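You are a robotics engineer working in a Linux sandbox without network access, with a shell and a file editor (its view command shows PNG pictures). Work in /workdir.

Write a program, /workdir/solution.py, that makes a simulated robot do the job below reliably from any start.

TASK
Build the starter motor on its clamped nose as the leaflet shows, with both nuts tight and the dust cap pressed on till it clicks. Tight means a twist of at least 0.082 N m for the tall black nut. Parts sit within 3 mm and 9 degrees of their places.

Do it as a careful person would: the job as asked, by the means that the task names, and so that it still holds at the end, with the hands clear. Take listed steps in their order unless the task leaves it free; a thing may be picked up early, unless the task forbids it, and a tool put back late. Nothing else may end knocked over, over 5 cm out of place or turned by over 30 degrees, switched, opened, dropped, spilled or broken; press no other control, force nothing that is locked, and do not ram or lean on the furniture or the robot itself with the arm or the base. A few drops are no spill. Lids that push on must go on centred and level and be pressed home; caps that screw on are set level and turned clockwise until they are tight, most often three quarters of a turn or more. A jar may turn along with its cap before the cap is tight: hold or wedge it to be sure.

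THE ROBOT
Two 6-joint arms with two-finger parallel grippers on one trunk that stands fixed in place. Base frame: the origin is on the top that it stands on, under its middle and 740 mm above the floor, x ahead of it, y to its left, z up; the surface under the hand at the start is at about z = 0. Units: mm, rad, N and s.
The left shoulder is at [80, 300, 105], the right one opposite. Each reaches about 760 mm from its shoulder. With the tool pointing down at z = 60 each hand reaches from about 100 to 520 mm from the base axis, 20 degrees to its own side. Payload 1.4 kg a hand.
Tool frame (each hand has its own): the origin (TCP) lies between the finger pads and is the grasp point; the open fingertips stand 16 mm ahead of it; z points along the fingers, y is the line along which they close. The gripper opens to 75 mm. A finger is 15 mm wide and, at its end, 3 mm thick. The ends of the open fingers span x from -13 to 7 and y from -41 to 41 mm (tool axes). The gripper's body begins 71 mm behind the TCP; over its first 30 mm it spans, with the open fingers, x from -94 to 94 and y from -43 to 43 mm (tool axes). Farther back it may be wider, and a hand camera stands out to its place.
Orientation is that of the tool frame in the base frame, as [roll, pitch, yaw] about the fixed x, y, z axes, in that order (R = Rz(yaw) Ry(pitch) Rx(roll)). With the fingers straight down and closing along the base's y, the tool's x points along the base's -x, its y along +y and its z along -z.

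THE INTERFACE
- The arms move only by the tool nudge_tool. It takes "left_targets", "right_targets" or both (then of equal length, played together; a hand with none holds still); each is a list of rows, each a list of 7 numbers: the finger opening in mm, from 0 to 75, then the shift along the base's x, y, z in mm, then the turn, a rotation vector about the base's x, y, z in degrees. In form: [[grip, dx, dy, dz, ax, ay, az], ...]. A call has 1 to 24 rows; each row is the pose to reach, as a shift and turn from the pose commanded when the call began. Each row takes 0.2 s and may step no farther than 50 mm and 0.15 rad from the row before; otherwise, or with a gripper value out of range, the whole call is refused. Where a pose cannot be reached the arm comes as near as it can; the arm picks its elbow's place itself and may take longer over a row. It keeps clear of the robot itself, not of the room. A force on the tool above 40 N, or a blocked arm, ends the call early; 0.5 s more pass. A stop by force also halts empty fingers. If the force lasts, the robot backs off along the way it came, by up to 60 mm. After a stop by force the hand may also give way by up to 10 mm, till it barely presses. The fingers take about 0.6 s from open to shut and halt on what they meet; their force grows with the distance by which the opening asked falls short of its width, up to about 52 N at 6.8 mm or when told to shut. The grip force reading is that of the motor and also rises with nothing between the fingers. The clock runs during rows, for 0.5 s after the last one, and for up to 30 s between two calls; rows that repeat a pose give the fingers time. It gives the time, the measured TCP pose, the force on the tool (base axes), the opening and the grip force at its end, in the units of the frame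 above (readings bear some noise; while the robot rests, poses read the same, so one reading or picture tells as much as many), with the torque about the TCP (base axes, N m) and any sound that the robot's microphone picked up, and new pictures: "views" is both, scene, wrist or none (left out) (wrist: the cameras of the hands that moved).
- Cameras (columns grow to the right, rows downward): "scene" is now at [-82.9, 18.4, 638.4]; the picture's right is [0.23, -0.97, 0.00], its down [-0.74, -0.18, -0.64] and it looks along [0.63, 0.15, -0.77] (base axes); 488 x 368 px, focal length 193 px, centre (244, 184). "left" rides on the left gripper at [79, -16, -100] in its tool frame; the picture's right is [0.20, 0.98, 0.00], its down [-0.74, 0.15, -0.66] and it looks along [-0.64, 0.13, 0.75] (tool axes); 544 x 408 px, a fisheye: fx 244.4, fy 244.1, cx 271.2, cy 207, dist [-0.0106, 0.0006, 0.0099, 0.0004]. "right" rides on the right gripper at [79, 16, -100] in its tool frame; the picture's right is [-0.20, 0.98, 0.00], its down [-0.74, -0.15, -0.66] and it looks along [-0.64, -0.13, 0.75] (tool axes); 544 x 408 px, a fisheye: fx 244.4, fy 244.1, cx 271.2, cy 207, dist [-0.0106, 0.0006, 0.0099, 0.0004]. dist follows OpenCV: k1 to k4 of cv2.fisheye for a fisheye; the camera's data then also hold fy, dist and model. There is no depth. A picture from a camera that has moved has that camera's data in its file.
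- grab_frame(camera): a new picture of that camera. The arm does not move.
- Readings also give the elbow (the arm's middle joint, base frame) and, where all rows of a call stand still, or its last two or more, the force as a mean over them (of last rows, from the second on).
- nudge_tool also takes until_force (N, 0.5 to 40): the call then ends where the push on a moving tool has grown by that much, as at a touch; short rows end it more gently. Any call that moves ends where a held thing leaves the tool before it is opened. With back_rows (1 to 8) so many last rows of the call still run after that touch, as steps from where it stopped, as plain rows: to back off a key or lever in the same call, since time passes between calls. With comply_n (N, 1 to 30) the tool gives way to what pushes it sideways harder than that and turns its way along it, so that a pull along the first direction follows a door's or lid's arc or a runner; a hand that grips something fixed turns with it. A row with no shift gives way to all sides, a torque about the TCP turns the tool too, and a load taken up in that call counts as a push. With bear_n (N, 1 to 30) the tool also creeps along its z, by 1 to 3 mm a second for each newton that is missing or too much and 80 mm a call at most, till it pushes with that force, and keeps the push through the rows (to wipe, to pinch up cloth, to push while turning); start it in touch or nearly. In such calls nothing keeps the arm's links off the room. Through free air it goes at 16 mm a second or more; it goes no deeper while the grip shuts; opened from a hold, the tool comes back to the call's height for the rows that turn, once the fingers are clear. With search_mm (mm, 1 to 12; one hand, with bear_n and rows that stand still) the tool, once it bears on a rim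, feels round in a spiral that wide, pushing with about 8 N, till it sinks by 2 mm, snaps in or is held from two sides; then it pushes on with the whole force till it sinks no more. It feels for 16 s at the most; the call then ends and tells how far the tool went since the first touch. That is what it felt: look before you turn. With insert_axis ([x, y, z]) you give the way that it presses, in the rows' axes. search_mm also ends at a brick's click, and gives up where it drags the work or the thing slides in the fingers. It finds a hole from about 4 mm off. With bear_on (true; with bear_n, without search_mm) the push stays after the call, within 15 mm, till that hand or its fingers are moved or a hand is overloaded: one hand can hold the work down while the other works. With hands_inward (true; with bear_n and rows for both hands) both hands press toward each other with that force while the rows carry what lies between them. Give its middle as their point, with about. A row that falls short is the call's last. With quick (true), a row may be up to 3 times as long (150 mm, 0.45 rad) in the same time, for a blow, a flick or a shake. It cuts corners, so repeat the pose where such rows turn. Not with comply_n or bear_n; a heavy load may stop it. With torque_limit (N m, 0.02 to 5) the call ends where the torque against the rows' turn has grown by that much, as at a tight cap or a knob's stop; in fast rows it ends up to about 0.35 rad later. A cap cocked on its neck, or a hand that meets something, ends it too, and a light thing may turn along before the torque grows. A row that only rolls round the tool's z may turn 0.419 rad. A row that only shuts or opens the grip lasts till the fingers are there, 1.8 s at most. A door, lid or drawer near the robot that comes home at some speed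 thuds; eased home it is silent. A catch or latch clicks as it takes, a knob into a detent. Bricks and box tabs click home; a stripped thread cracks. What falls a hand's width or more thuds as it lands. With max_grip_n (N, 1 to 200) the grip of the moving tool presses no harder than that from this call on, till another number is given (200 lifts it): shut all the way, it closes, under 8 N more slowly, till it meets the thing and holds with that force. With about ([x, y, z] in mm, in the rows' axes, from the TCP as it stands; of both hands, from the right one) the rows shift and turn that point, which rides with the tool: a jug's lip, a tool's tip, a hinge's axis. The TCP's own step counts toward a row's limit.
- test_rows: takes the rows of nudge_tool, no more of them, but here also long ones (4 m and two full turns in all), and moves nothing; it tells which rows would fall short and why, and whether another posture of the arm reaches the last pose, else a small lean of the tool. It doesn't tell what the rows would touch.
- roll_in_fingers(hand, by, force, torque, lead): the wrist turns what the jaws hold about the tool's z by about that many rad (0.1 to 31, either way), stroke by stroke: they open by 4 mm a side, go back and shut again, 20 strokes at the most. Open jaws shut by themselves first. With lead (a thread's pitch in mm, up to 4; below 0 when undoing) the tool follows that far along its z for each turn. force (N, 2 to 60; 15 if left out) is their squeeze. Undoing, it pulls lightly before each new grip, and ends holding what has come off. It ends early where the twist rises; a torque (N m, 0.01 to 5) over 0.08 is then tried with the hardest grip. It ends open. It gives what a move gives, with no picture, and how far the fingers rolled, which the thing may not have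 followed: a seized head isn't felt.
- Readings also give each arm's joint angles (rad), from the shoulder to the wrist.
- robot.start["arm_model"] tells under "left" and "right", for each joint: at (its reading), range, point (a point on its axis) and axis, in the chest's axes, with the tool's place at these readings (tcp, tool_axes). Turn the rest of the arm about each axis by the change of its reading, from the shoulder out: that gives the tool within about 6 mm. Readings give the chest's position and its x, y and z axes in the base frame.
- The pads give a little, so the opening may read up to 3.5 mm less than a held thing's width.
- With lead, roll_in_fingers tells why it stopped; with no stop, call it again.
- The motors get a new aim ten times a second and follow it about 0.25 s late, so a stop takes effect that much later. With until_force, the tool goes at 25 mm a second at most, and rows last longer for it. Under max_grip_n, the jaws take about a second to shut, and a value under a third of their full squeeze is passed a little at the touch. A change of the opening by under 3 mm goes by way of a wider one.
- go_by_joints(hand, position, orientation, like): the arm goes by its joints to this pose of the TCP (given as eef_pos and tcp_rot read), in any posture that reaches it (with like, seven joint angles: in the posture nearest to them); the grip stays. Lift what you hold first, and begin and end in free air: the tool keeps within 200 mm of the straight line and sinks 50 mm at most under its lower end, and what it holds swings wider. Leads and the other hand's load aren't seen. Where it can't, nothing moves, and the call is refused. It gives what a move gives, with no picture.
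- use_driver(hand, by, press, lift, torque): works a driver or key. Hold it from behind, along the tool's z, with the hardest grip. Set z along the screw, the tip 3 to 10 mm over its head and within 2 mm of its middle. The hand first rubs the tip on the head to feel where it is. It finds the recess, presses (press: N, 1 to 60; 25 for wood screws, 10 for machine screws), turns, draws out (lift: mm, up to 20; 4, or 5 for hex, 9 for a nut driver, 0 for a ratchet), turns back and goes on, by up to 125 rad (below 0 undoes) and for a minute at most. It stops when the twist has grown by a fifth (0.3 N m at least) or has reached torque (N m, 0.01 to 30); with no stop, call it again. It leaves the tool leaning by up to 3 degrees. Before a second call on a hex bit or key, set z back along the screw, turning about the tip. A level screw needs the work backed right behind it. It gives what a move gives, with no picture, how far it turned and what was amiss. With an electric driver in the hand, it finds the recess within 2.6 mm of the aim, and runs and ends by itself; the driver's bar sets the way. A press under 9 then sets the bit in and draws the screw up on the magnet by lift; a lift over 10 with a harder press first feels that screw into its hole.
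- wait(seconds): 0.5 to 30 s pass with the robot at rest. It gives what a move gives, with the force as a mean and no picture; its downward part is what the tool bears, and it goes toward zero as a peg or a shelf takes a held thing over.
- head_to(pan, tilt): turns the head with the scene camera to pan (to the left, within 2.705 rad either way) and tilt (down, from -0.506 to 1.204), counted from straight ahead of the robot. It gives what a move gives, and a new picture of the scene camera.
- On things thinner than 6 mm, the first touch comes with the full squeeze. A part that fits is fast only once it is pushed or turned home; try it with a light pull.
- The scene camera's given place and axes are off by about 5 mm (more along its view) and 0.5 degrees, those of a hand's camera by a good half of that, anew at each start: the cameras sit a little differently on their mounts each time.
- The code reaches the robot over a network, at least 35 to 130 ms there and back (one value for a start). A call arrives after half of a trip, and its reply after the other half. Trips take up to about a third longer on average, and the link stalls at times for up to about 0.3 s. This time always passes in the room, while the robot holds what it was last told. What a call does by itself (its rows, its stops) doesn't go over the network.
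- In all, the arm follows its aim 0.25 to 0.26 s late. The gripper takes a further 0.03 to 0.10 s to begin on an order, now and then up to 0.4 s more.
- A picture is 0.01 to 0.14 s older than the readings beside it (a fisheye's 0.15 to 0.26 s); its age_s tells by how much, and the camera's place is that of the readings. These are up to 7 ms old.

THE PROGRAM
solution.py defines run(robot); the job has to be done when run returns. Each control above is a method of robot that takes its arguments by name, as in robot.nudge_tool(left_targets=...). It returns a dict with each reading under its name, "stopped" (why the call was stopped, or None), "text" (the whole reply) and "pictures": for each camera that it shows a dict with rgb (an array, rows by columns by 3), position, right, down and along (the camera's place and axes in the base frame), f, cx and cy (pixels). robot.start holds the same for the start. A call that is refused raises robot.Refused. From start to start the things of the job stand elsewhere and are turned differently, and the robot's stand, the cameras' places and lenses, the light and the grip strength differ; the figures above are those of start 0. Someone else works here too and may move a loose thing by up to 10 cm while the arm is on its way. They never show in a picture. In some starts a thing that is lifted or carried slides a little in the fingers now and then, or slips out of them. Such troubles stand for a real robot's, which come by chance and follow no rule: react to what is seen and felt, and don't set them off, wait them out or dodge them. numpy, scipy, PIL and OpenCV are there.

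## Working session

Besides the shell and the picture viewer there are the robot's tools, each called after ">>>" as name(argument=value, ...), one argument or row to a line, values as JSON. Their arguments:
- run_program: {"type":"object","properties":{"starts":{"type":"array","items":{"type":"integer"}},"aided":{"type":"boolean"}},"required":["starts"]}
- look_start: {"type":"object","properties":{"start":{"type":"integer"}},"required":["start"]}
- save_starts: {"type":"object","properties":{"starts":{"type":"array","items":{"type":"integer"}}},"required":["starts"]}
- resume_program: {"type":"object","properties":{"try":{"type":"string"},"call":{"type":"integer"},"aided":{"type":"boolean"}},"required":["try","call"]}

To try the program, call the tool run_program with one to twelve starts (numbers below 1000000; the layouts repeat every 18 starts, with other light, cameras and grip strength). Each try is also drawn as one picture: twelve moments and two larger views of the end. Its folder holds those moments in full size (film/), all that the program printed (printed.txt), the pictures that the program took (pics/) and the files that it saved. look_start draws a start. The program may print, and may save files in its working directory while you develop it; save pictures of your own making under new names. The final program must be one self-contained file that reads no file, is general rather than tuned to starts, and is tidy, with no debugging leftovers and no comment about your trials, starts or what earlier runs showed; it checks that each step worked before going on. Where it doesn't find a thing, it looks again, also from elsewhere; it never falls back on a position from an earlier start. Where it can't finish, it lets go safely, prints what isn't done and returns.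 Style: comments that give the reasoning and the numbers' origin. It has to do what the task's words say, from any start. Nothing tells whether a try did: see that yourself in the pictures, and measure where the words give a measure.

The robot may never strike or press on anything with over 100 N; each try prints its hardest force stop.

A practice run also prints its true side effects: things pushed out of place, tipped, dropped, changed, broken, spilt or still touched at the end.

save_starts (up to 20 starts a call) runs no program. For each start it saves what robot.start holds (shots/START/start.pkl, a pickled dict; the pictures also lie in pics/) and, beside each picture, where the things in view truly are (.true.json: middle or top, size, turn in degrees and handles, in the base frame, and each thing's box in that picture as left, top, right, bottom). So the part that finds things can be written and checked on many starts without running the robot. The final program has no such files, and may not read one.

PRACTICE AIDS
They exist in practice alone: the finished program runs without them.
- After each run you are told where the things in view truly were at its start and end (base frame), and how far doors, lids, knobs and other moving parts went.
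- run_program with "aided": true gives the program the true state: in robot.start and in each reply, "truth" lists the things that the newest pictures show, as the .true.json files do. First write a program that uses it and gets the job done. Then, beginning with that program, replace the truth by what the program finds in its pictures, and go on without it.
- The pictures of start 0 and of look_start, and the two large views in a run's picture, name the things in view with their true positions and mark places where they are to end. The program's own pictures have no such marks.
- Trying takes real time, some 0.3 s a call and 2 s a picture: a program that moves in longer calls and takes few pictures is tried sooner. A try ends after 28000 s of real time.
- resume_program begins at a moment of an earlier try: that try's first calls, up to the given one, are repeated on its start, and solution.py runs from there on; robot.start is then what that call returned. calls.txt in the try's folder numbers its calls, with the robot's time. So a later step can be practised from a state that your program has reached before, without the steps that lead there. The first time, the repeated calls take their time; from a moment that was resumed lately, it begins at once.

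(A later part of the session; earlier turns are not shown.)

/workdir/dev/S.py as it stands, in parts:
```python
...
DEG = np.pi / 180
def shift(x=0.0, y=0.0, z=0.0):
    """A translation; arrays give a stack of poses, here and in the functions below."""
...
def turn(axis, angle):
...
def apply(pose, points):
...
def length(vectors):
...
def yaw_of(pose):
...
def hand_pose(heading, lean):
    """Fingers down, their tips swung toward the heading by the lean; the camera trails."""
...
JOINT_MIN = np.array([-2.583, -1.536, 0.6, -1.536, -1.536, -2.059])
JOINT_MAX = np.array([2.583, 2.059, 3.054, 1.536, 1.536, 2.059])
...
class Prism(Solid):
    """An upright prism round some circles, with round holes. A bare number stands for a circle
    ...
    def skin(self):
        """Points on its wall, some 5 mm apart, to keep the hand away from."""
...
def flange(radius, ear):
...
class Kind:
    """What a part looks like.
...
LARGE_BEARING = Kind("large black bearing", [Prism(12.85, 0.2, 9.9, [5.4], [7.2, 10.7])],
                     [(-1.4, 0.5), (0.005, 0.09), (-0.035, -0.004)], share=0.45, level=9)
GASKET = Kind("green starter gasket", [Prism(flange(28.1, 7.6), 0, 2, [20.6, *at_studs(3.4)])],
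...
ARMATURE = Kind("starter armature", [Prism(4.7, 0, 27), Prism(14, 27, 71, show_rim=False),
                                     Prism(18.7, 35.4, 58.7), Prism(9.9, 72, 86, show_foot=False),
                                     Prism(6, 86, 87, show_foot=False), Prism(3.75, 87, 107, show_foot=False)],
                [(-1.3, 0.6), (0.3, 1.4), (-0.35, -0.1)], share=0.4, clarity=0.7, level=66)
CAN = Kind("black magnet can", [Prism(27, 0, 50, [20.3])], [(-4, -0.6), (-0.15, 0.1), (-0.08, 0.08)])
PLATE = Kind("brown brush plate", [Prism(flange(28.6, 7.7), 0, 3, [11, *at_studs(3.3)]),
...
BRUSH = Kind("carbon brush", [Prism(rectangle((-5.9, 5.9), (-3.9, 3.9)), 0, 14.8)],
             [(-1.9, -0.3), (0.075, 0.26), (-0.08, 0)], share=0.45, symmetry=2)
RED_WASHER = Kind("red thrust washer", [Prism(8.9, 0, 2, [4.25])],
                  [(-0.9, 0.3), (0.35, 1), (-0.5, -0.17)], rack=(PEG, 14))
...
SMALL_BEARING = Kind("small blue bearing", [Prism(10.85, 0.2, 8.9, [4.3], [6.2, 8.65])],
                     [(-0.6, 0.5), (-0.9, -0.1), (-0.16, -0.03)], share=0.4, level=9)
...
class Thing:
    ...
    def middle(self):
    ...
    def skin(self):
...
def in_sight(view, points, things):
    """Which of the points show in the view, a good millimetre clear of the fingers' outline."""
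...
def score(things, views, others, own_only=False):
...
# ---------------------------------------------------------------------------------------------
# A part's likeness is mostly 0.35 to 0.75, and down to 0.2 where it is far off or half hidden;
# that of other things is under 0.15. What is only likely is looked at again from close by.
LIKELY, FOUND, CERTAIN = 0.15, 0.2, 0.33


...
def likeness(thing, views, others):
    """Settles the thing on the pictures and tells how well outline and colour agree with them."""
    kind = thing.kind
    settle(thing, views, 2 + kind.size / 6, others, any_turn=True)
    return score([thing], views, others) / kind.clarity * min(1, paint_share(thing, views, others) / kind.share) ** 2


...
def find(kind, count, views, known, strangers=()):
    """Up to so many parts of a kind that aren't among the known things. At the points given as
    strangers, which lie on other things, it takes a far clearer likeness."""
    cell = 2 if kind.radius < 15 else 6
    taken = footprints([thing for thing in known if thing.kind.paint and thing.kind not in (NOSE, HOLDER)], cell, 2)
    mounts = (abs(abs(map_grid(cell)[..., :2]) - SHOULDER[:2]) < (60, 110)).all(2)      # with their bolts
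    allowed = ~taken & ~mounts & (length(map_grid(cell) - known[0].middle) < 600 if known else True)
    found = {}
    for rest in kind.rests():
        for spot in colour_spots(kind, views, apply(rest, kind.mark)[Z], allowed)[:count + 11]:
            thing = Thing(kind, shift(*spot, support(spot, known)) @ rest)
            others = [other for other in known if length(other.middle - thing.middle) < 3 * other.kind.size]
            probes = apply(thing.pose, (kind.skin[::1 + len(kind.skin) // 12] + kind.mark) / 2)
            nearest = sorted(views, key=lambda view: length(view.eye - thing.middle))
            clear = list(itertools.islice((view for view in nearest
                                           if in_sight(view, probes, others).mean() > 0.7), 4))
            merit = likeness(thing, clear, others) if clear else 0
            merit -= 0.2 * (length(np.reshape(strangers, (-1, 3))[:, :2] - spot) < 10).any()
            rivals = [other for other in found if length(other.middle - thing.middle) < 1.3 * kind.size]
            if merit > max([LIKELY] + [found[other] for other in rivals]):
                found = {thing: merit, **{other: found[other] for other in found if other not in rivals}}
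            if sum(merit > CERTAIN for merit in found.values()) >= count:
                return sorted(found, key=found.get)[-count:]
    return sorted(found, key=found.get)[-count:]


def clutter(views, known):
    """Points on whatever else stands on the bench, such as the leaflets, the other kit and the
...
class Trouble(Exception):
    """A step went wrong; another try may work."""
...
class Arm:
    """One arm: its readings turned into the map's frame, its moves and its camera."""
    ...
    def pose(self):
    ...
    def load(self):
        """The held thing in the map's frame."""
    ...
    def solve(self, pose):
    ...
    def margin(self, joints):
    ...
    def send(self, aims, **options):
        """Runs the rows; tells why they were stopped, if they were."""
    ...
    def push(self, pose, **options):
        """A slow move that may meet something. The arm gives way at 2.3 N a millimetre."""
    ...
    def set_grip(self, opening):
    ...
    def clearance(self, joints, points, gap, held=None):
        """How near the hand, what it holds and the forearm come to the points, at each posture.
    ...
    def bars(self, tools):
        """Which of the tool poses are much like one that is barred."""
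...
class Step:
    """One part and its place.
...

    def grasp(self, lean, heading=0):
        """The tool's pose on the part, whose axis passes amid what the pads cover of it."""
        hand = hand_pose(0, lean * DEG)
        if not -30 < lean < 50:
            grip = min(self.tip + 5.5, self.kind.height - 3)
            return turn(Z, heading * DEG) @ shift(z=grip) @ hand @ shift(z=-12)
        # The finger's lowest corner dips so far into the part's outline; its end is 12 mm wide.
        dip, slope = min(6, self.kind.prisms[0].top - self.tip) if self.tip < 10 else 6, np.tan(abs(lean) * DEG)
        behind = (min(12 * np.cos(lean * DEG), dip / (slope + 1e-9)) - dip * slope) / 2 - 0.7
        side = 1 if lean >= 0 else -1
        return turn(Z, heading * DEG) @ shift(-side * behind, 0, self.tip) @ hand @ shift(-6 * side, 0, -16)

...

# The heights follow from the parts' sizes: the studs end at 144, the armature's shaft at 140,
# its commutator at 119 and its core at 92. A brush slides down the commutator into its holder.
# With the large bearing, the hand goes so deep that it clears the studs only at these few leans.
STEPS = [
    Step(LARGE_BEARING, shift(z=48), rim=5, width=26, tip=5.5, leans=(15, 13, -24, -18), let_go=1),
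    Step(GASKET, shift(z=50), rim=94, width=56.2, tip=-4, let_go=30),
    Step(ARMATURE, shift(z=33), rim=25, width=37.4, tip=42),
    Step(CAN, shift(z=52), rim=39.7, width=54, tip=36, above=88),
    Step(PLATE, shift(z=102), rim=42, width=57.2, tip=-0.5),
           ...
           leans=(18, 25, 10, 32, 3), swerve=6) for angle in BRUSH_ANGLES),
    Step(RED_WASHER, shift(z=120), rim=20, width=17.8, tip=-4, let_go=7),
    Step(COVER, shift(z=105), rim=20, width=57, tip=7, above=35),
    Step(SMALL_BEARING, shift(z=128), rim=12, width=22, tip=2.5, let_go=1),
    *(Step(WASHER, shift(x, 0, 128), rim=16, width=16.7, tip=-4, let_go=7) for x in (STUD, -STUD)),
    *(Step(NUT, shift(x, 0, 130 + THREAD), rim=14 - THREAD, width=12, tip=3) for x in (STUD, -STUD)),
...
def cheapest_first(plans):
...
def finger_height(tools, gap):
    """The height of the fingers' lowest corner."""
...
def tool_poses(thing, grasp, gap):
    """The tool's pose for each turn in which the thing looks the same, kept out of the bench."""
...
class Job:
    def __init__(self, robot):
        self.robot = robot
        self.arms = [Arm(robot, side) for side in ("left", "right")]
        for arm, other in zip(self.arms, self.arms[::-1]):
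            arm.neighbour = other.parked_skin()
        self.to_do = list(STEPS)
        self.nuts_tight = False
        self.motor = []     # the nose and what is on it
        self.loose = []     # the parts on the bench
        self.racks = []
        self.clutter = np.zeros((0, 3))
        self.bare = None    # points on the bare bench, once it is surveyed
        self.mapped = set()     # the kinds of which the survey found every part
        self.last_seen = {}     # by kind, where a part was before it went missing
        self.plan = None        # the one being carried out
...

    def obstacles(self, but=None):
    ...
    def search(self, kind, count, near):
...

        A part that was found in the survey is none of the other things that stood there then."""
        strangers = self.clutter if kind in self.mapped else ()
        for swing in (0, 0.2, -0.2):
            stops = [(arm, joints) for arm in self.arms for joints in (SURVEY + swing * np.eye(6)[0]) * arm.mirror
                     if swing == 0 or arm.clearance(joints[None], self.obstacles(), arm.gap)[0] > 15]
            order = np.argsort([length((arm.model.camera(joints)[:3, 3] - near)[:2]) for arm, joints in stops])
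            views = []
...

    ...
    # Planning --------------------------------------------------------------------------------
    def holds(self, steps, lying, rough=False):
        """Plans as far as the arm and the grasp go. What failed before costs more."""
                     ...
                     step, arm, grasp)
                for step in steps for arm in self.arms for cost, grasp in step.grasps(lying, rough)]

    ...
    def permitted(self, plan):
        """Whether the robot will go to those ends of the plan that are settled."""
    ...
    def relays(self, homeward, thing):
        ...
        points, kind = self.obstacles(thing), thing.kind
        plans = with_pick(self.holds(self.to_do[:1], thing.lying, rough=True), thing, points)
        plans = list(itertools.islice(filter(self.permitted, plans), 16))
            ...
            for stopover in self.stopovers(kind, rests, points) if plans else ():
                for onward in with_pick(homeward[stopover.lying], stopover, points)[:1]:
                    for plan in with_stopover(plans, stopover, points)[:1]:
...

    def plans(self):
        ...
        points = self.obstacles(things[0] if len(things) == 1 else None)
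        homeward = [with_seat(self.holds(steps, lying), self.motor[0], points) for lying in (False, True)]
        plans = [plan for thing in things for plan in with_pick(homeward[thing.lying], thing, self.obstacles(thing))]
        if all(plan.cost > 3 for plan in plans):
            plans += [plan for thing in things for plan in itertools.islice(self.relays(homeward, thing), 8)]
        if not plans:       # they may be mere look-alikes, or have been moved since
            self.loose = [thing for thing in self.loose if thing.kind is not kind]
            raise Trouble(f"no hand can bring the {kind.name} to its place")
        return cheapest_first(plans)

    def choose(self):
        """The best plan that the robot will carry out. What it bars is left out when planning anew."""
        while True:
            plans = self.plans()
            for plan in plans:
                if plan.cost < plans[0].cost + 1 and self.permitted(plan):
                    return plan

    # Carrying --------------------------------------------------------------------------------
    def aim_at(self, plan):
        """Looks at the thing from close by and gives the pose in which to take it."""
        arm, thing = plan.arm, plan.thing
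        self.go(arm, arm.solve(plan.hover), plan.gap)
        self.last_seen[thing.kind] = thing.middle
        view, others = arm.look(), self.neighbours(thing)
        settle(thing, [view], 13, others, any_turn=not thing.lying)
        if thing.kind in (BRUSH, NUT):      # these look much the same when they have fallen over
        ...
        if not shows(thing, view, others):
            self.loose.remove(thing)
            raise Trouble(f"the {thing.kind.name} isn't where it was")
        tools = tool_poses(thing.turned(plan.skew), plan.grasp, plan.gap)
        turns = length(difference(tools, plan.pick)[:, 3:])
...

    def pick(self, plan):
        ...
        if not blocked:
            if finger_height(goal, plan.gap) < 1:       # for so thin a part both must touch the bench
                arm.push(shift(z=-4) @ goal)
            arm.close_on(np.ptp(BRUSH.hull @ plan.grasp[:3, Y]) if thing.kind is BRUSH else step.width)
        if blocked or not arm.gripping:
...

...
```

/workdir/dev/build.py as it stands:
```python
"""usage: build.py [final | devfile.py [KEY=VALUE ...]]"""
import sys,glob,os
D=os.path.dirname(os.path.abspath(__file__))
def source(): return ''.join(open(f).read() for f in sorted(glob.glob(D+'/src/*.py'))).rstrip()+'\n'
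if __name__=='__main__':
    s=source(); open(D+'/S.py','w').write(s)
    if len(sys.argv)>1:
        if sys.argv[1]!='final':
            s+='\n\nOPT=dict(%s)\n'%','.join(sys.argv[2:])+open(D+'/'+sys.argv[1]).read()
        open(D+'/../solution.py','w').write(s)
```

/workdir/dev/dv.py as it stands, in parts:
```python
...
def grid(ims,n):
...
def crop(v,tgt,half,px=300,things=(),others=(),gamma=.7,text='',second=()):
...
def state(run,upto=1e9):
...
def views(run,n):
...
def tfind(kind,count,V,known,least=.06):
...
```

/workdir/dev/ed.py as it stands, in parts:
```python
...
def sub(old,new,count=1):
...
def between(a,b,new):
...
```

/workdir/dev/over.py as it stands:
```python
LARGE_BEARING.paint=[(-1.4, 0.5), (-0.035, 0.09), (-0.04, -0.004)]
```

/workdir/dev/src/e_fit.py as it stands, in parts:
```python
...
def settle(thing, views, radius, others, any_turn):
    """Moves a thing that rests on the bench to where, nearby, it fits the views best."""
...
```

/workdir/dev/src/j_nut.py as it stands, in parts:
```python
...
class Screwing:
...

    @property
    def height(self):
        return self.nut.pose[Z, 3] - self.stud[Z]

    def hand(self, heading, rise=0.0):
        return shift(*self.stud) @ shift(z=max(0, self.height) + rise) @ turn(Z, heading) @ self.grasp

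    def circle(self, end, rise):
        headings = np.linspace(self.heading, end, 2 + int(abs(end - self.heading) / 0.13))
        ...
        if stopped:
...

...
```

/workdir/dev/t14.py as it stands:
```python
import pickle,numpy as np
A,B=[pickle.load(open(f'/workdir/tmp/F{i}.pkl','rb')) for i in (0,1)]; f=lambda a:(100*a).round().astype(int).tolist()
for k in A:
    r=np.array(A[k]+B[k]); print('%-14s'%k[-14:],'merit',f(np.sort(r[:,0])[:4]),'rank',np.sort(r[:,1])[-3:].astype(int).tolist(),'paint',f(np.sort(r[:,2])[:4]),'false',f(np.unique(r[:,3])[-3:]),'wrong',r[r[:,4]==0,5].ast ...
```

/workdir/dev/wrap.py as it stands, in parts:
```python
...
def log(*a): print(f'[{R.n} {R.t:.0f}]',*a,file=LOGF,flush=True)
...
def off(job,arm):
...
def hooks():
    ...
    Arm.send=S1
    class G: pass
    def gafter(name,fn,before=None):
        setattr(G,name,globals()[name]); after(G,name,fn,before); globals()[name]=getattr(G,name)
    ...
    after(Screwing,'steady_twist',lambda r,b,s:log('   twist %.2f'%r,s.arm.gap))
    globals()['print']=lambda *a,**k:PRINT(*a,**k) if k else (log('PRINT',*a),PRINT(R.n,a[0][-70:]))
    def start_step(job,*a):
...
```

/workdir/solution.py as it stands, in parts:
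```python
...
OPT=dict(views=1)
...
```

```bash
cd /workdir/dev; export OMP_NUM_THREADS=1; cat > e1.py <<'E'
from ed import *
sub("[(-1.4, 0.5), (0.005, 0.09), (-0.035, -0.004)]","[(-1.4, 0.5), (-0.035, 0.09), (-0.04, -0.004)]")
E
python e1.py; python build.py; echo > over.py; rm -f ../tmp/a.png; cat > t8.py <<'E'
from dv import *
ims=[]
for run in ('039_start139','038_start121','039_start135','038_start117','039_start134'):
    n=min(int(f.split('views')[1][:-4]) for f in glob.glob(f'/workdir/runs/{run}/views*.pkl')); V=views(run,n); J=state(run,n); print(run)
    t=tfind(CAN,2,V,J.motor+J.racks+[t for t in J.loose if t.kind.size>CAN.size],.1)[-1]
    probes = apply(t.pose, (CAN.skin[::1 + len(CAN.skin) // 12] + CAN.mark) / 2)
    W=[v for v in sorted(V,key=lambda v:length(v.eye-t.middle)) if in_sight(v,probes,[]).mean()>.7][:4]
    if score([t],W,())<.45: ims+=[crop(v,t.middle,55,200,[t],text=run[-3:]) for v in W]
cv2.imwrite('/workdir/tmp/a.png',grid(ims[:12],4))
E
python t8.py
```

```text
039_start139
   [537 359  25] L19 s27 p55 n4
   [545 -36  25] L1 s12 p20 n4
   [541 359  27] L16 s20 p58 n4
   [11 -4 27] L13 s13 p72 n4
   [552 -14  27] L2 s16 p23 n4
038_start121
   [530 358  25] L48 s62 p57 n4
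   [545 -34  25] L1 s11 p24 n4
   [ 535 -111   25] L2 s15 p25 n4
   [530 356  27] L17 s23 p55 n4
   [11 -5 27] L12 s12 p73 n4
   [ 543 -102   27] L2 s15 p24 n4
   [544 -12  27] L4 s20 p28 n4
039_start135
   [549 316  25] L70 s70 p82 n4
   [560 -37  25] L1 s11 p21 n4
   [ 550 -136   25] L2 s16 p25 n4
   [547 316  27] L31 s31 p82 n4
   [  7 -10  27] L12 s12 p66 n4
   [557 -37  27] L3 s18 p28 n4
   [ 558 -121   27] L3 s18 p25 n4
038_start117
   [540 316  25] L29 s29 p88 n4
   [559 -37  25] L1 s12 p21 n4
   [ 551 -137   25] L2 s18 p19 n4
   [545 315  27] L27 s27 p79 n4
   [ 6 -9 27] L13 s13 p74 n4
   [556 -37  27] L3 s18 p28 n4
   [ 550 -125   27] L1 s16 p17 n4
039_start134
   [119 534  25] L61 s61 p77 n4
   [543 246  25] L1 s12 p23 n4
   [119 533  27] L23 s23 p77 n4
   [11  3 27] L11 s11 p64 n4
   [540 245  27] L4 s22 p27 n4
```

View /workdir/tmp/a.png

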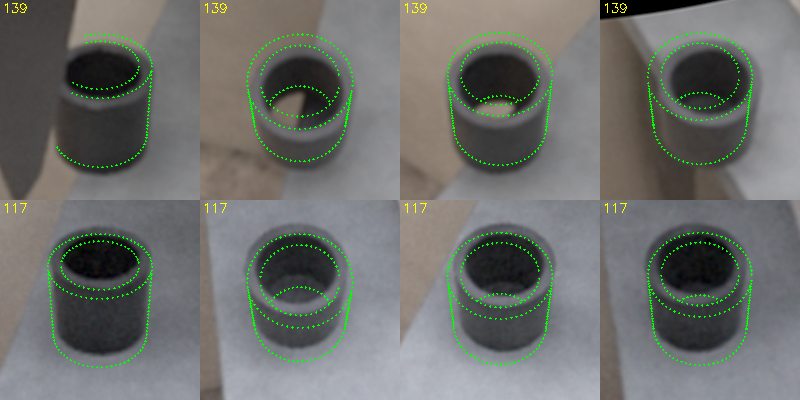

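```bash
cd /workdir/dev; export OMP_NUM_THREADS=1; sed -n '/^def settle/,$p' src/e_fit.py; cat > e1.py <<'E'
from ed import *
sub("settle(thing, views, 2 + kind.size / 6,","settle(thing, views, 1 + kind.size / 2.7,")
sub('''CAN = Kind("black magnet can", [Prism(27, 0, 50, [20.3])], [(-4, -0.6), (-0.15, 0.1), (-0.08, 0.08)])''','''CAN = Kind("black magnet can", [Prism(27, 0, 50, [20.3])], [(-4, -0.6), (-0.15, 0.1), (-0.08, 0.08)], share=0.55)''')
sub('''# A part's likeness is mostly 0.35 to 0.75, and down to 0.2 where it is far off or half hidden;
# that of other things is under 0.15. What is only likely is looked at again from close by.
LIKELY, FOUND, CERTAIN = 0.15, 0.2, 0.33
''','''# A part's likeness is mostly 0.35 to 0.8, and down to 0.2 where it is far off or half hidden; that
# of other things is mostly under 0.15, and up to 0.35 for some parts of the other kit. Whatever is
# found is looked at again from close by before it is touched.
LIKELY, FOUND, CERTAIN = 0.15, 0.2, 0.45
''')
sub('''            merit -= 0.2 * (length(np.reshape(strangers, (-1, 3))[:, :2] - spot) < 10).any()
''','''            merit -= 0.2 * (length(np.reshape(strangers, (-1, 3))[:, :2] - spot) < 10).any()
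            merit -= 0.12 * bool(known and length(spot - known[0].middle[:2]) > 430)
''')
sub('''    """Up to so many parts of a kind that aren't among the known things. At the points given as
    strangers, which lie on other things, it takes a far clearer likeness."""''','''    """Up to so many parts of a kind that aren't among the known things, of which the nose is first.

    It takes a clearer likeness at the points given as strangers, which lie on other things, and
    far from the nose: its own parts are laid out round it, those of the other kit farther off."""''')
sub('''        strangers = self.clutter if kind in self.mapped else ()
''','''        strangers = self.vain + list(self.clutter) * (kind in self.mapped)
''')
sub('''        self.last_seen = {}  ''','''        self.vain = []          # spots where a close look didn't find what was thought to be there
        self.last_seen = {}  ''')
sub('''            self.loose.remove(thing)
            raise Trouble(f"the {thing.kind.name} isn't where it was")''','''            self.loose.remove(thing)
            self.vain.append(self.last_seen[thing.kind])
            raise Trouble(f"the {thing.kind.name} isn't where it was")''')
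E
python e1.py; python build.py; rm ../tmp/F?.pkl; (python t13.py 0 >/dev/null 2>&1 & python t13.py 1 > /dev/null 2>&1 &) ; python l.py 039_start140 205 300 | grep -v "BARRED\|line_up\|SHORT" | cut -c1-100 | head -30;  python l.py 039_start140 470 610 | grep -v "BARRED\|line_up\|SHORT\|Fz" | cut -c1-60 | paste - - - 
```

```text
def settle(thing, views, radius, others, any_turn):
    """Moves a thing that rests on the bench to where, nearby, it fits the views best."""
    nearest = min(length(view.eye - thing.middle) for view in views)
    shifts = disc(radius, nearest / 220)
    upright = tilt_of(thing.pose) < 0.1
    period = 2 * np.pi / max(1, thing.kind.symmetry if upright else 1)
    turnable = thing.kind.symmetry or not upright
    count = int(np.ceil(period * thing.kind.size * 50 / nearest + 2)) if any_turn and turnable else 1
    turns = about(apply(thing.pose, thing.kind.mark), turn(Z, np.arange(count) * period / count))
    thing.pose = best_pose(thing.kind, turns @ thing.pose, views, shifts, others)
    for _ in range(2):
        freedom = np.diag([3, 3, 0, 0, 0, 0.3 * bool(turnable)])
        thing.pose = fit([thing], views, thing.middle, freedom, others, windows=(2.5, 2, 1.5)) @ thing.pose


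[208 181] STEP 1 green starter gasket cpu 31
213 plan 1 right cost .4 lean 25
218 like [208.8 107.7 1] [1.8 2.7 .0] -1 L61 s61 p98
225 PRINT Trying again: the fingers missed the green starter gasket
[225 205] STEP 1 green starter gasket cpu 33
227 plan 1 right cost .5 lean 25
233 like [221.8 107.9 1] [12.9 .2 .0] 154 L4 s4 p0
233 PRINT Trying again: the green starter gasket isn't where it was
[233 210] STEP 1 green starter gasket cpu 34
261 find green starter gasket 7 [220 207 1]
268 plan 1 left cost 1.9 lean 18
272 like [219.9 208.1 1] [.3 .8 .0] 0 L54 s54 p98
275 l 3 d [.3 .2 -4.3] 0 g68.4 Fz26
276 l 2 d [.0 .0 .0] 0 g53.6 Fz21
278 load [.5 .2 -.5] [-.1 1.3 3.1] s57
285 peck m1.1/50 [.5 -.3 95]
296 peck m.8/47 [-1.5 -.0 90.1]
297 l 15 d [-1.3 -1.3 -60] 0 {'until_force': 9} g53.6 Fz2
299 sink m.9/45 [-1.2 -.5 30.2]
470 load [-.0 -.1 -.0] [-.0 .0 .0] s3 [.0 .6 9.7]	472 peck m.8/45 [2 -.3 4.1]	474 peck m.5/45 [1.8 -.2 3.6] rot[-1.2 -.2 -.0]
476 sink m.4/45 [.3 -.4 4.5] rot[-1.7 -.2 -.1]	480 sink m.4/42 [.1 -.5 4.2] rot[-2.6 -.2 -.2]	491 peck m.9/44 [-.3 -.4 6.5]
502 peck m.3/42 [.1 -.2 6.2]	507 load [.0 .0 -.0] [-.0 -.1 .0] s24 [-1.1 -.2 11.1]	513 peck m.9/44 [.3 -.0 5.9]
515 peck m.6/43 [.3 -.0 5.7]	526 peck m.8/42 [-.2 -.5 6.3]	535 peck m.6/42 [-.3 1.1 7.3]
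540 load [-.0 .0 -.0] [-.0 .0 -.0] s26 [-1.8 2.1 10.8]	546 peck m.5/44 [.5 -.5 5.2]	548 peck m.9/44 [.2 -.5 5]
559 peck m.6/43 [-.7 1.1 7.3]	566 peck m1.6/43 [.3 -1.7 6.1]	566 PRINT Trying again: the carbon brush won't go in
[574 568] STEP 7 carbon brush cpu 68	576 plan 5 left cost 2 lean 25	582 rival 55
582 rival 48	582 rival 22	582 like [226.2 45.1 7.4] [1.2 .1 .0] 0 L55 s55 p84
587 load [.8 .7 .1] [.1 .0 1.1] s42	592 load [-.0 -.0 -.0] [-.0 .0 .0] s14 [-2.4 -.9 10.1]	596 peck m.2/41 [.1 .5 1.8]
598 sink m.7/41 [1.5 .4 1.4]	601 g m.5/38	601 SEAT ok s30
[601 591] STEP 8 carbon brush cpu 71		
```

```bash
cd /workdir/dev; export OMP_NUM_THREADS=1; cat > t8.py <<'E'
from dv import *
J=state('039_start139',684); J0=state('039_start139',499); t=[t for t in J0.loose if t.kind is SMALL_BEARING][0]; pts=J0.obstacles(t); st=STEPS[11]
print(t.middle,[ (x.kind.name[-6:],x.middle.round()) for x in J0.loose+J0.racks if length(x.middle-t.middle)<150],(length(J0.clutter[:,:2]-t.middle[:2])<70).sum())
print('used heading',yaw_of(J.plan.pick)/DEG,J.arms[1].solve(J.plan.pick),JOINT_MIN,JOINT_MAX)
for arm in J.arms:
  for lean in (57,47,40,25,10,0,-12,-24,-35,-45,-57):
    tools=tool_poses(t,st.grasp(lean),st.opening); lo=arm.solve(tools); hi=arm.solve(shift(z=30)@tools); m=np.minimum(arm.margin(lo),arm.margin(hi)); s=''
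    for i in np.argsort([yaw_of(x) for x in tools]):
        s+='.' if m[i]<0 else 'o' if arm.clearance(np.array([lo[i],hi[i]]),pts,st.opening).min()<=0 else 'B' if arm.bars(tools[i]) else '+'
    print(arm.side[0],'%3d'%lean,s)
E
python t8.py; grep -n "BARRED\|SHORT" ../runs/039_start139/log.txt | awk -F'[][ ]' '$2>525' | cut -c1-100 | paste - - | cut -c1-150
```

```text
[ 171.8 -325.3    4.5] [('earing', array([ 172.0, -325.0,    4.0])), ('washer', array([ 195.0, -210.0,   15.0])), ('peg', array([ 195.0, -210.0,    8.0]))] 0
used heading -135.0 [ 0.3 -0.0  2.4  1.1  0.2 -0.5] [-2.6 -1.5  0.6 -1.5 -1.5 -2.1] [2.6 2.1 3.1 1.5 1.5 2.1]
l  57 ...............oooooo...
l  47 ................oooo....
l  40 ........................
l  25 ........................
l  10 ........................
l   0 ........................
l -12 ........................
l -24 ........................
l -35 ........................
l -45 ........................
l -57 ........................
r  57 ........................
r  47 oo.................ooo.o
r  40 ooB...............Booooo
r  25 oBBBB...........BBBBBooo
r  10 o++BBB+.......+BBB+++ooo
r   0 o++BBB+o.....o+BBB+++ooo
r -12 o+++BBBoo...oo+BBB++++oo
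r -24 +B+++BBooo..ooBB++++o+oo
r -35 +++o+++oo...oo+++++ooooo
r -45 oooooooooo..oooooooooooo
r -57 oooooooooo..ooooooooo...
433:[526 552]    BARRED right [ 169.5 -323.0   19.6]	434:[527 552]    BARRED right [ 171.4 -326.8   19.3]
435:[528 552]    BARRED right [ 171.6 -326.0   18.5]	436:[529 552]    BARRED right [ 170.8 -327.1   19.4]
437:[530 552]    BARRED right [ 170.6 -321.0   19.6]	450:[559 600]    BARRED right [ 171.5 -324.3   19.3]
451:[560 600]    BARRED right [ 171.1 -325.1   18.5]	452:[561 600]    BARRED right [ 171.1 -323.8   19.4]
453:[562 600]    BARRED right [ 167.9 -328.9   19.6]	466:[592 646]    BARRED right [ 171.2 -324.4   19.3]
467:[593 646]    BARRED right [ 171.3 -325.3   18.5]	468:[594 646]    BARRED right [ 170.6 -327.9   19.4]
469:[595 646]    BARRED right [ 175.0 -323.7   19.6]	470:[596 646]    BARRED right [ 166.3 -328.8   19.2]
471:[597 646]    BARRED right [ 170.4 -327.3   19.3]	472:[598 646]    BARRED right [ 170.8 -326.5   18.5]
473:[599 646]    BARRED right [ 171.7 -324.0   19.4]	474:[600 646]    BARRED right [ 168.9 -329.8   19.6]
487:[630 693]    BARRED right [ 171.2 -327.5   19.3]	488:[631 693]    BARRED right [ 171.2 -326.7   18.5]
489:[632 693]    BARRED right [ 170.7 -324.0   19.4]	490:[633 693]    BARRED right [ 171.2 -321.5   19.6]
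503:[663 737]    BARRED right [ 171.9 -324.8   19.3]	504:[664 737]    BARRED right [ 171.5 -325.5   18.5]
505:[665 737]    BARRED right [ 171.1 -328.1   19.4]	
```

```bash
cd /workdir/dev; export OMP_NUM_THREADS=1; cat > e1.py <<'E'
from ed import *
between("    def grasp(self, lean, heading=0):","# The heights follow",'''    def grasp(self, lean, heading, tip):
        """The tool's pose on the part, whose axis passes amid what the pads cover of it."""
        hand = hand_pose(0, lean * DEG)
        if not -40 < lean < 50:
            grip = min(tip + 5.5, self.kind.height - 3)
            return turn(Z, heading * DEG) @ shift(z=grip) @ hand @ shift(z=-12)
        # The finger's lowest corner dips so far into the part's outline; its end is 12 mm wide.
        dip, slope = min(6, self.kind.prisms[0].top - tip) if tip < 10 else 6, np.tan(abs(lean) * DEG)
        behind = (min(12 * np.cos(lean * DEG), dip / (slope + 1e-9)) - dip * slope) / 2 - 0.7
        side = 1 if lean >= 0 else -1
        return turn(Z, heading * DEG) @ shift(-side * behind, 0, tip) @ hand @ shift(-6 * side, 0, -16)

    def grasps(self, fallen, rough):
        """Each grasp with what speaks against it.

        The fingers keep off the ears of a flange. A part that has fallen over is taken at a slant,
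        and so can be turned upright; a thin one that is off its rack, by the fingers' very ends.
        Rough grasps will do to move a part about on the bench."""
        leans, headings, tip = self.leans, (0, 15, -15, 28, -28) if self.flanged else (0,), self.tip
        if fallen and self.kind.rack:
            leans, tip = (18, 10, 25, 32) + (0, -12, 40, -24) * rough, 0
        elif fallen:
            leans = (50, 57) * (rough or self.kind is ARMATURE) + (70, 90, -90, -70, 115, -57, -50) * rough
        elif rough:
            leans = (25, 32, 18, 40, 10, 47, 0, -12, -24, -33)
        if rough and self.kind is BRUSH:
            headings = (0, 90)
        return [(0.15 * rank + abs(np.sin(2 * heading * DEG)) / 3, self.grasp(lean, heading, tip))
                for rank, lean in enumerate(leans) for heading in headings]


''')
sub('''    @property
    def skin(self):
        return apply(self.pose, self.kind.skin)''','''    @property
    def fallen(self):
        """Whether it lies on its side or is off its rack."""
        return self.lying or bool(self.kind.rack and self.pose[Z, 3] < 8)

    @property
    def skin(self):
        return apply(self.pose, self.kind.skin)''')
sub("def holds(self, steps, lying, rough=False):","def holds(self, steps, fallen, rough=False):")
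sub("step.grasps(lying, rough)]","step.grasps(fallen, rough)]")
sub("self.holds(self.to_do[:1], thing.lying, rough=True)","self.holds(self.to_do[:1], thing.fallen, rough=True)")
sub("homeward[stopover.lying]","homeward[stopover.fallen]")
sub("self.holds(steps, lying), self.motor[0], points) for lying in (False, True)]","self.holds(steps, fallen), self.motor[0], points) for fallen in (False, True)]")
sub("homeward[thing.lying]","homeward[thing.fallen]")
between("        if not plans:       # they may be mere","    # Carrying ---",'''        return cheapest_first(plans)

    def choose(self):
        """The best plan that the robot will carry out. What it bars is left out when planning anew."""
        bars = None
        while bars != (bars := sum(len(arm.barred) for arm in self.arms)):
            plans = self.plans()
            for plan in plans:
                if plan.cost < plans[0].cost + 1 and self.permitted(plan):
                    return plan
        # The things may be mere look-alikes, or have been moved since: the next try begins afresh.
        kind = self.to_do[0].kind
        self.loose = [thing for thing in self.loose if thing.kind is not kind]
        for arm in self.arms:
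            arm.barred.clear()
        raise Trouble(f"no hand can bring the {kind.name} to its place")

''')
sub('''            if finger_height(goal, plan.gap) < 1:       # for so thin a part both must touch the bench
                arm.push(shift(z=-4) @ goal)
''','''            if finger_height(goal, plan.gap) < 1:       # for so thin a part they must touch the bench
                arm.push(shift(z=-3) @ goal)
                if thing.kind.rack:     # and for the thinnest bear on it, so that both do
                    arm.push(shift(z=(arm.pose - goal)[Z, 3] - 5) @ goal)
''')
sub('''        strangers = self.vain + list(self.clutter) * (kind in self.mapped)
        for swing in (0, 0.2, -0.2):
''','''        for swing in (0, 0.2, -0.2):
            strangers = self.vain * (swing == 0) + list(self.clutter) * (kind in self.mapped)
''')
sub('''    Step(RED_WASHER, shift(z=120), rim=20, width=17.8, tip=-4, let_go=7),''','''    Step(RED_WASHER, shift(z=120), rim=20, width=17.8, tip=-4, leans=STEEP, let_go=7),''')
sub("rim=16, width=16.7, tip=-4, let_go=7) for x","rim=16, width=16.7, tip=-4, leans=STEEP, let_go=7) for x")
sub('''STEPS = [
''','''STEEP = (18, 25, 10, 32, 40)    # from higher up, a flat part's place shows better
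STEPS = [
''')
E
python e1.py; grep -n "grasp(" src/*.py | grep -v "def "; cat src/j_nut.py;  while [ ! -f ../tmp/F0.pkl -o ! -f ../tmp/F1.pkl ]; do sleep 3; done; python t14.py
```

```text
< truncated: earlier output is in /tmp/bash_jobs.1000/57e4d07256fc/stdout >
 raise Trouble(f"a stroke was stopped: {stopped}")
        self.heading = end

    def sight(self):
        """Corrects the nut's reckoned height where three pictures running say that it lags."""
        view = sight_motor(self.arm, self.others, self.stud)
        rises = np.outer(np.arange(-1, THREAD + 3, 0.25) - self.height, (0, 0, 1))
        self.sightings.append((best_pose(NUT, [self.nut.pose], [view], rises, self.others) - self.nut.pose)[Z, 3])
        if len(self.sightings) > 2 and min(self.sightings[-3:]) > 1:
            self.nut.pose = shift(z=min(self.sightings[-3:]) - 0.5) @ self.nut.pose
            self.sightings = []

    def take_hold(self):
        """Grips the nut by its flats, as far counter-clockwise as the hand gets."""
        self.circle(self.first + 0.02 - (self.first + 0.02 - yaw_of(self.nut.pose)) % (60 * DEG), 0)
        self.sight()
        if length(difference(self.hand(self.heading), self.arm.pose)[:3]) > 1.5:
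            self.arm.slide(self.hand(self.heading))
        self.arm.close_on(self.step.width)
        if not self.arm.gripping:
            raise Trouble("the fingers missed a nut")
        if self.arm.gap > self.step.width:      # they are on its corners
            self.nut.pose = self.nut.pose @ turn(Z, 25 * DEG)
            self.arm.set_grip(self.step.opening)
            return False
        return True

    def turn_to(self, heading):
        """Turns it with a light push, so that the thread takes; gives the twist that is read."""
        angle = heading - self.heading
        self.circle(heading, -2 if self.height > 3 else -1)
        self.nut.pose = self.nut.pose @ turn(Z, angle) @ shift(z=PITCH * angle / (2 * np.pi))
        return self.twist()

    def twist(self):
        lever = (self.arm.pose[:3, 3] - self.stud) / 1000
        return self.arm.reading("wrist_torque")[Z] + np.cross(lever, self.arm.reading("wrist_force"))[Z]

    def notches(self):
        return np.linspace(self.heading, self.last, 2 + int((self.heading - self.last) / NOTCH - 0.1))[1:]

    def run_down(self):
        """Turns the nut till it is just short of its washer."""
        for _ in range(int(3 * THREAD / PITCH * np.pi / self.swing)):
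            if self.height < 0.6:
                return
            if self.take_hold():
                self.turn_to(self.last)
                self.arm.set_grip(self.step.opening)
        raise Trouble("a nut doesn't take its thread")

    def learn_friction(self):
        """The joints' friction shows as a twist too. A stroke with open fingers tells how much."""
        self.circle(self.first, 0)
        headings, twists = self.notches(), []
        for heading in headings:
            self.circle(heading, 0)
            twists.append(self.twist())
        self.friction = np.polynomial.Polynomial.fit(headings[1:], twists[1:], 2)

    def steady_twist(self):
        twists = [self.twist()]
        for _ in range(4):
            self.arm.send([self.arm.aim])
            twists.append(self.twist())
        return np.mean(twists) - self.friction(self.heading)

    def tighten(self):
        """Turns it notch by notch till it is tight, and gives the twist. The nut prises the jaws
        apart before it slips between them, which takes well over TIGHT unless the grip is weak."""
        if self.friction is None:
            self.learn_friction()
        for _ in range(10):
            if self.take_hold():
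                gap = self.arm.gap
                for heading in self.notches():
                    if self.turn_to(heading) - self.friction(heading) > TIGHT - 0.05 or self.arm.gap > gap + 0.6:
                        twist = self.steady_twist()
                        if twist > TIGHT or self.arm.gap > gap + 0.6:
                            break
                else:
                    twist = 0
                self.arm.set_grip(self.step.opening)
                if twist > 0.75 * TIGHT:
                    return twist
        raise Trouble("a nut doesn't get tight")
Still running in the background as job /tmp/bash_jobs.1000/57e4d07256fc (pid 10328).
```

```bash
cd /workdir/dev; export OMP_NUM_THREADS=1; head -56 /tmp/bash_jobs.1000/57e4d07256fc/stdout; pgrep -af t13.py; ls -la ../tmp/F?.pkl
```

```text
src/h_plan.py:57:        return [(0.15 * rank + abs(np.sin(2 * heading * DEG)) / 3, self.grasp(lean, heading, tip))
src/j_nut.py:17:        self.grasp = step.grasp(lean)
# ---------------------------------------------------------------------------------------------
# Turning a nut
# ---------------------------------------------------------------------------------------------
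PITCH = 1.0             # the studs are M6
STROKE = 120 * DEG      # two flats of the hexagon, and nearly all that the wrist allows
NOTCH = 8 * DEG         # turned so far on its washer, a nut's twist grows by up to 0.04 N m
TIGHT = 0.165           # N m: twice what is asked, since the reading is good to about 0.03 only


class Screwing:
    """The tool can't point straight down as high up as the nuts, so the wrist alone can't turn
    them. The leaning hand circles about the stud instead, stroke by stroke."""

    def __init__(self, arm, step, nut, lean, motor, points):
        self.arm, self.step, self.nut = arm, step, nut
        self.others = [thing for thing in motor if thing is not nut]
        self.grasp = step.grasp(lean)
        self.stud = apply(motor[0].pose @ step.seat, [0, 0, -THREAD])
        self.friction = None        # headings, and the twist read there while the nut ran free
        self.sightings = []         # how much higher than reckoned the nut showed
        away = self.stud - arm.model.base()[:3, 3]
        self.heading = np.arctan2(away[Y], away[X])
        swings = np.linspace(-STROKE / 2, STROKE / 2, 25)
        joints = arm.solve(self.hand(self.heading + swings, 10))
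        usable = arm.margin(joints) > 0
        usable[usable] = arm.clearance(joints[usable], points, step.opening) > 0
        self.swing = abs(swings[~usable]).min(initial=STROKE / 2 + 5 * DEG) - 5 * DEG
        self.first, self.last = self.heading + self.swing, self.heading - self.swing

    @property
    def height(self):
        return self.nut.pose[Z, 3] - self.stud[Z]

    def hand(self, heading, rise=0.0):
        return shift(*self.stud) @ shift(z=max(0, self.height) + rise) @ turn(Z, heading) @ self.grasp

    def circle(self, end, rise):
        headings = np.linspace(self.heading, end, 2 + int(abs(end - self.heading) / 0.13))
        aims = self.arm.line(self.hand(headings, rise), 200, 0.7)
        stopped = self.arm.send(aims + aims[-1:])
        if stopped:
            raise Trouble(f"a stroke was stopped: {stopped}")
        self.heading = end

    def sight(self):
        """Corrects the nut's reckoned height where three pictures running say that it lags."""
        view = sight_motor(self.arm, self.others, self.stud)
        rises = np.outer(np.arange(-1, THREAD + 3, 0.25) - self.height, (0, 0, 1))
        self.sightings.append((best_pose(NUT, [self.nut.pose], [view], rises, self.others) - self.nut.pose)[Z, 3])
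        if len(self.sightings) > 2 and min(self.sightings[-3:]) > 1:
            self.nut.pose = shift(z=min(self.sightings[-3:]) - 0.5) @ self.nut.pose
            self.sightings = []

    def take_hold(self):
-rw-r--r-- 1 agent agent 12295 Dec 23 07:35 ../tmp/F1.pkl
```

```bash
cd /workdir/dev; export OMP_NUM_THREADS=1; cat > e1.py <<'E'
from ed import *
sub("self.grasp = step.grasp(lean)","self.grasp = step.grasp(lean, 0, step.tip)")
sub("        self.friction = None        # headings, and the twist read there while the nut ran free","        self.friction = None        # the twist that is read with open fingers, by heading")
E
python e1.py; while [ ! -f ../tmp/F0.pkl ]; do sleep 3; done; python build.py; python t14.py; cat > t8.py <<'E'
from dv import *
import time
run='039_start135'; V=views(run,[int(f.split('views')[1][:-4]) for f in glob.glob(f'/workdir/runs/{run}/views??.pkl')][0]); J=state(run,100); K=J.motor+J.racks[:1]
kinds=[s.kind for s in STEPS]
for k in sorted(set(kinds),key=lambda k:-k.size):
    t=time.time(); K+=find(k,kinds.count(k),V,K); print(k.name[-7:],'%.1f'%(time.time()-t),end=' ')
E
python t8.py
```

```text
 black bearing merit [35, 38, 38, 39] rank [0, 0, 2] paint [68, 71, 80, 81] false [32, 33, 33] wrong []
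starter gasket merit [55, 57, 60, 61] rank [0, 0, 0] paint [99, 99, 99, 99] false [2, 2, 2] wrong []
arter armature merit [31, 34, 36, 56] rank [4, 4, 5] paint [48, 49, 50, 68] false [4, 4, 5] wrong []
ack magnet can merit [0, 0, 0, 52] rank [99, 99, 99] paint [0, 0, 0, 57] false [15, 15, 15] wrong [27, 117, 139]
wn brush plate merit [56, 56, 57, 57] rank [0, 0, 0] paint [79, 80, 81, 82] false [38, 39, 39] wrong []
carbon brush   merit [35, 39, 40, 41] rank [3, 3, 3] paint [55, 56, 57, 58] false [16, 17, 19] wrong []
 thrust washer merit [38, 39, 39, 40] rank [0, 0, 0] paint [98, 98, 98, 98] false [0] wrong []
lloy end cover merit [45, 46, 48, 49] rank [0, 0, 0] paint [71, 86, 87, 87] false [1, 3, 6] wrong []
l blue bearing merit [30, 32, 33, 33] rank [0, 0, 0] paint [49, 54, 56, 73] false [8, 9, 12] wrong []
el stud washer merit [80, 80, 80, 81] rank [1, 1, 1] paint [85, 89, 90, 90] false [29, 32, 32] wrong []
tall black nut merit [37, 37, 38, 38] rank [1, 1, 1] paint [47, 53, 57, 58] false [14, 15, 21] wrong []
range dust cap merit [69, 70, 70, 70] rank [0, 0, 0] paint [89, 100, 100, 100] false [6, 7, 7] wrong []
rmature 21.4 d cover 2.3 h plate 0.6  gasket 0.7 net can 0.2 ust cap 0.2 bearing 0.8 bearing 0.9 n brush 0.5  washer 0.5 ack nut 2.3  washer 0.4 
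```

```bash
cd /workdir/dev; for f in $(grep -l "left the tool\|left the fingers\|has shifted" ../runs/0*/log.txt); do echo $f | cut -d/ -f3; awk '/STEP/{s=$0} /left the tool|left the fingers|has shifted/&&!/PRINT.*tool/{print "  " substr(s,1,50) " | " substr(p,1,60) " | " substr($0,1,95); w=1} w&&/ find |SEAT/{print "    ->" substr($0,1,70); w=0} / d \[/{p=$0}' $f | sed 's/  */ /g' | head -6; done; sed -n '120,140p' wrap.py
```

```text
022_start0
 | [593 936] r 2 d [0.0 0.0 0.0] 0 g11.3 Fz-0 | [595 943] r 59 d [-2.8 9.7 2.1] 122 {'torque_limit': 0.13} g2.4 Fz-1 stopped in row 5 (righ
 | [595 943] r 59 d [-2.8 9.7 2.1] 122 {'torque_limit': 0.1 | [595 943] STROKE 19 seen -1.10 h 0.00 stopped in row 5 (right hand): the held thing left the to
 | [595 943] r 59 d [-2.8 9.7 2.1] 122 {'torque_limit': 0.1 | stopped in row 5 (right hand): the held thing left the tool; the commanded pose is now the meas
026_start0
 | | [771 1180] Q 0.09 -54.3 1.2 -0.022 [140.0, 48.0, 129.0, 129.0] stopped in row 14 (left hand): t
 | | [867 1322] Q 0.09 -54.3 2.9 -0.040 [137.0, -155.0, 129.0, 129.0] stopped in row 14 (left hand):
027_start21
 [107 172] STEP 1 green starter gasket cpu 29 | [164 247] r 3 d [-0.4 -0.0 3.6] 0 g53.6 Fz-2 | [165 250] r 13 d [ -0.5 0.1 -52.1] 0 {'until_force': 9} g48.6 Fz-3 stopped in row 9 (right 
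 ->[182 280] find green starter gasket 7 [(array([457.2, 165.6, 1.0]
031_start38
 [56 82] STEP 0 large black bearing cpu 28 | [67 124] l 5 d [-0.1 0.4 30.2] 0 g23.8 Fz-2 | [69 126] l 25 d [-111.9 -48.3 45.7] 78 g15.9 Fz2 stopped in row 1 (left hand): the held t
 ->[85 156] find large black bearing 7 [(array([425.6, 163.7, 5.0]),
032_start19
 [285 291] STEP 0 large black bearing cpu 43 | [295 300] r 5 d [ 0.2 -0.1 30.2] 0 g24.6 Fz-3 | [298 302] r 18 d [-81.9 48.5 34.6] 46 g15.8 Fz2 stopped in row 1 (right hand): the held th
033_start19
 [198 212] STEP 2 starter armature cpu 45 | [208 225] l 2 d [0.0 0.0 0.0] 0 g19.1 Fz1 | [209 227] l 5 d [ 0.3 0.2 29.8] 0 g9.9 Fz-0 stopped in row 5 (left hand): the held thing le
 ->[231 252] find starter armature 7 []
033_start27
 [112 149] STEP 1 green starter gasket cpu 42 | [151 195] r 4 d [-0.3 -0.3 -8.4] 0 g54.3 Fz0 | [153 197] r 14 d [ -0.6 2.1 -59.6] 1 {'until_force': 9} g45.9 Fz-2 stopped in row 6 (right 
 [112 149] STEP 1 green starter gasket cpu 42 | [154 198] r 3 d [-0.5 1.5 -4.5] 0 g45.9 Fz2 | [154 198] PRINT Trying again: the green starter gasket has left the fingers
 ->[182 240] find green starter gasket 7 []
037_start110
 [321 394] STEP 8 carbon brush cpu 28 | [339 419] l 5 d [ 4.6 -5.6 -17.2] 2 g6.7 Fz-1 | [340 419] PRINT Trying again: the carbon brush has shifted in the fingers
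 [348 430] STEP 8 carbon brush cpu 30 | [365 447] l 5 d [ 6.8 -3.9 -17.3] 0 g6.7 Fz-4 | [366 447] PRINT Trying again: the carbon brush has shifted in the fingers
 [374 458] STEP 8 carbon brush cpu 31 | [391 476] l 5 d [ 6.3 -4.1 -16.9] 0 g6.7 Fz-0 | [392 476] PRINT Trying again: the carbon brush has shifted in the fingers
 ->[430 515] SEAT ok s25
038_start117
 [84 80] STEP 0 large black bearing cpu 25 | [107 130] l 2 d [0.0 0.0 0.0] 0 g35.7 Fz5 | [108 131] l 4 d [-0.2 0.5 15.1] 0 g29.7 Fz2 stopped in row 3 (left hand): the held thing le
 ->[130 157] find large black bearing 7 [ 389 -415 5]
038_start125
 [84 82] STEP 0 large black bearing cpu 22 | [94 113] r 2 d [0.0 0.0 0.0] 0 g24.4 Fz3 | [95 115] r 5 d [-0.2 0.2 30.0] 0 g16.1 Fz-1 stopped in row 5 (right hand): the held thing l
 ->[120 141] find large black bearing 7 [135 -28 5]
039_start129
 [516 650] STEP 2 starter armature cpu 64 | [531 671] r 5 d [ 0.2 -0.1 30.4] 0 g37.0 Fz-6 | [534 674] r 18 d [69.8 87.5 42.0] 29 g26.9 Fz2 stopped in row 7 (right hand): the held thing
 ->[562 713] find starter armature 7 [290 -57 54]
        JOB=s; init(s,r)
    Job.__init__=init2
    try:
        if 'resume' in OPT:
            folder,i=OPT['resume']; R.n,JOB=Un(open(f'/workdir/runs/{folder}/state{i}.pkl','rb')).load()
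            if 'exp' in OPT: exec(open('/workdir/dev/'+OPT['exp']).read(),globals())
            else:
                Job.__init__=lambda s,r:setattr(s,'__dict__',JOB.__dict__); run_final(R)
        else: run_final(R)
    except SystemExit: pass
    except Exception: log(traceback.format_exc(-2)); print(traceback.format_exc()[-150:])
    log('END cpu %.0f'%time.process_time())
```

```bash
cd /workdir/dev; export OMP_NUM_THREADS=1; cat > e1.py <<'E'
from ed import *
sub('''    class G: pass
''','''    G0=Arm.glide; dropped=set(); rng=np.random.default_rng(int(R.start['pictures']['left']['rgb'].sum()))
    def G1(arm,aims,share):
        if arm.held and share>.6 and len(aims)>6 and any(w in arm.held.kind.name for w in OPT.get('drop',())) and arm.held.kind not in dropped:
            dropped.add(arm.held.kind); k=rng.integers(0,5); g=arm.grip
            if k: arm.send(aims[:k])
            log('   DROP',arm.load.middle); arm.set_grip(arm.width+8); arm.set_grip(g); raise Trouble('test drop')
        return G0(arm,aims,share)
    Arm.glide=G1
    class G: pass
''')
sub("(log('PRINT',*a),PRINT(R.n,a[0][-70:]))","(log('PRINT',*a),'test drop' in a[0] or PRINT(R.n,a[0].replace('Trying again: the ','')[-70:]))")
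E
python e1.py; python build.py wrap.py views=1 stop=16 "drop=('e','a','u')"
```

```text
(no output)
```

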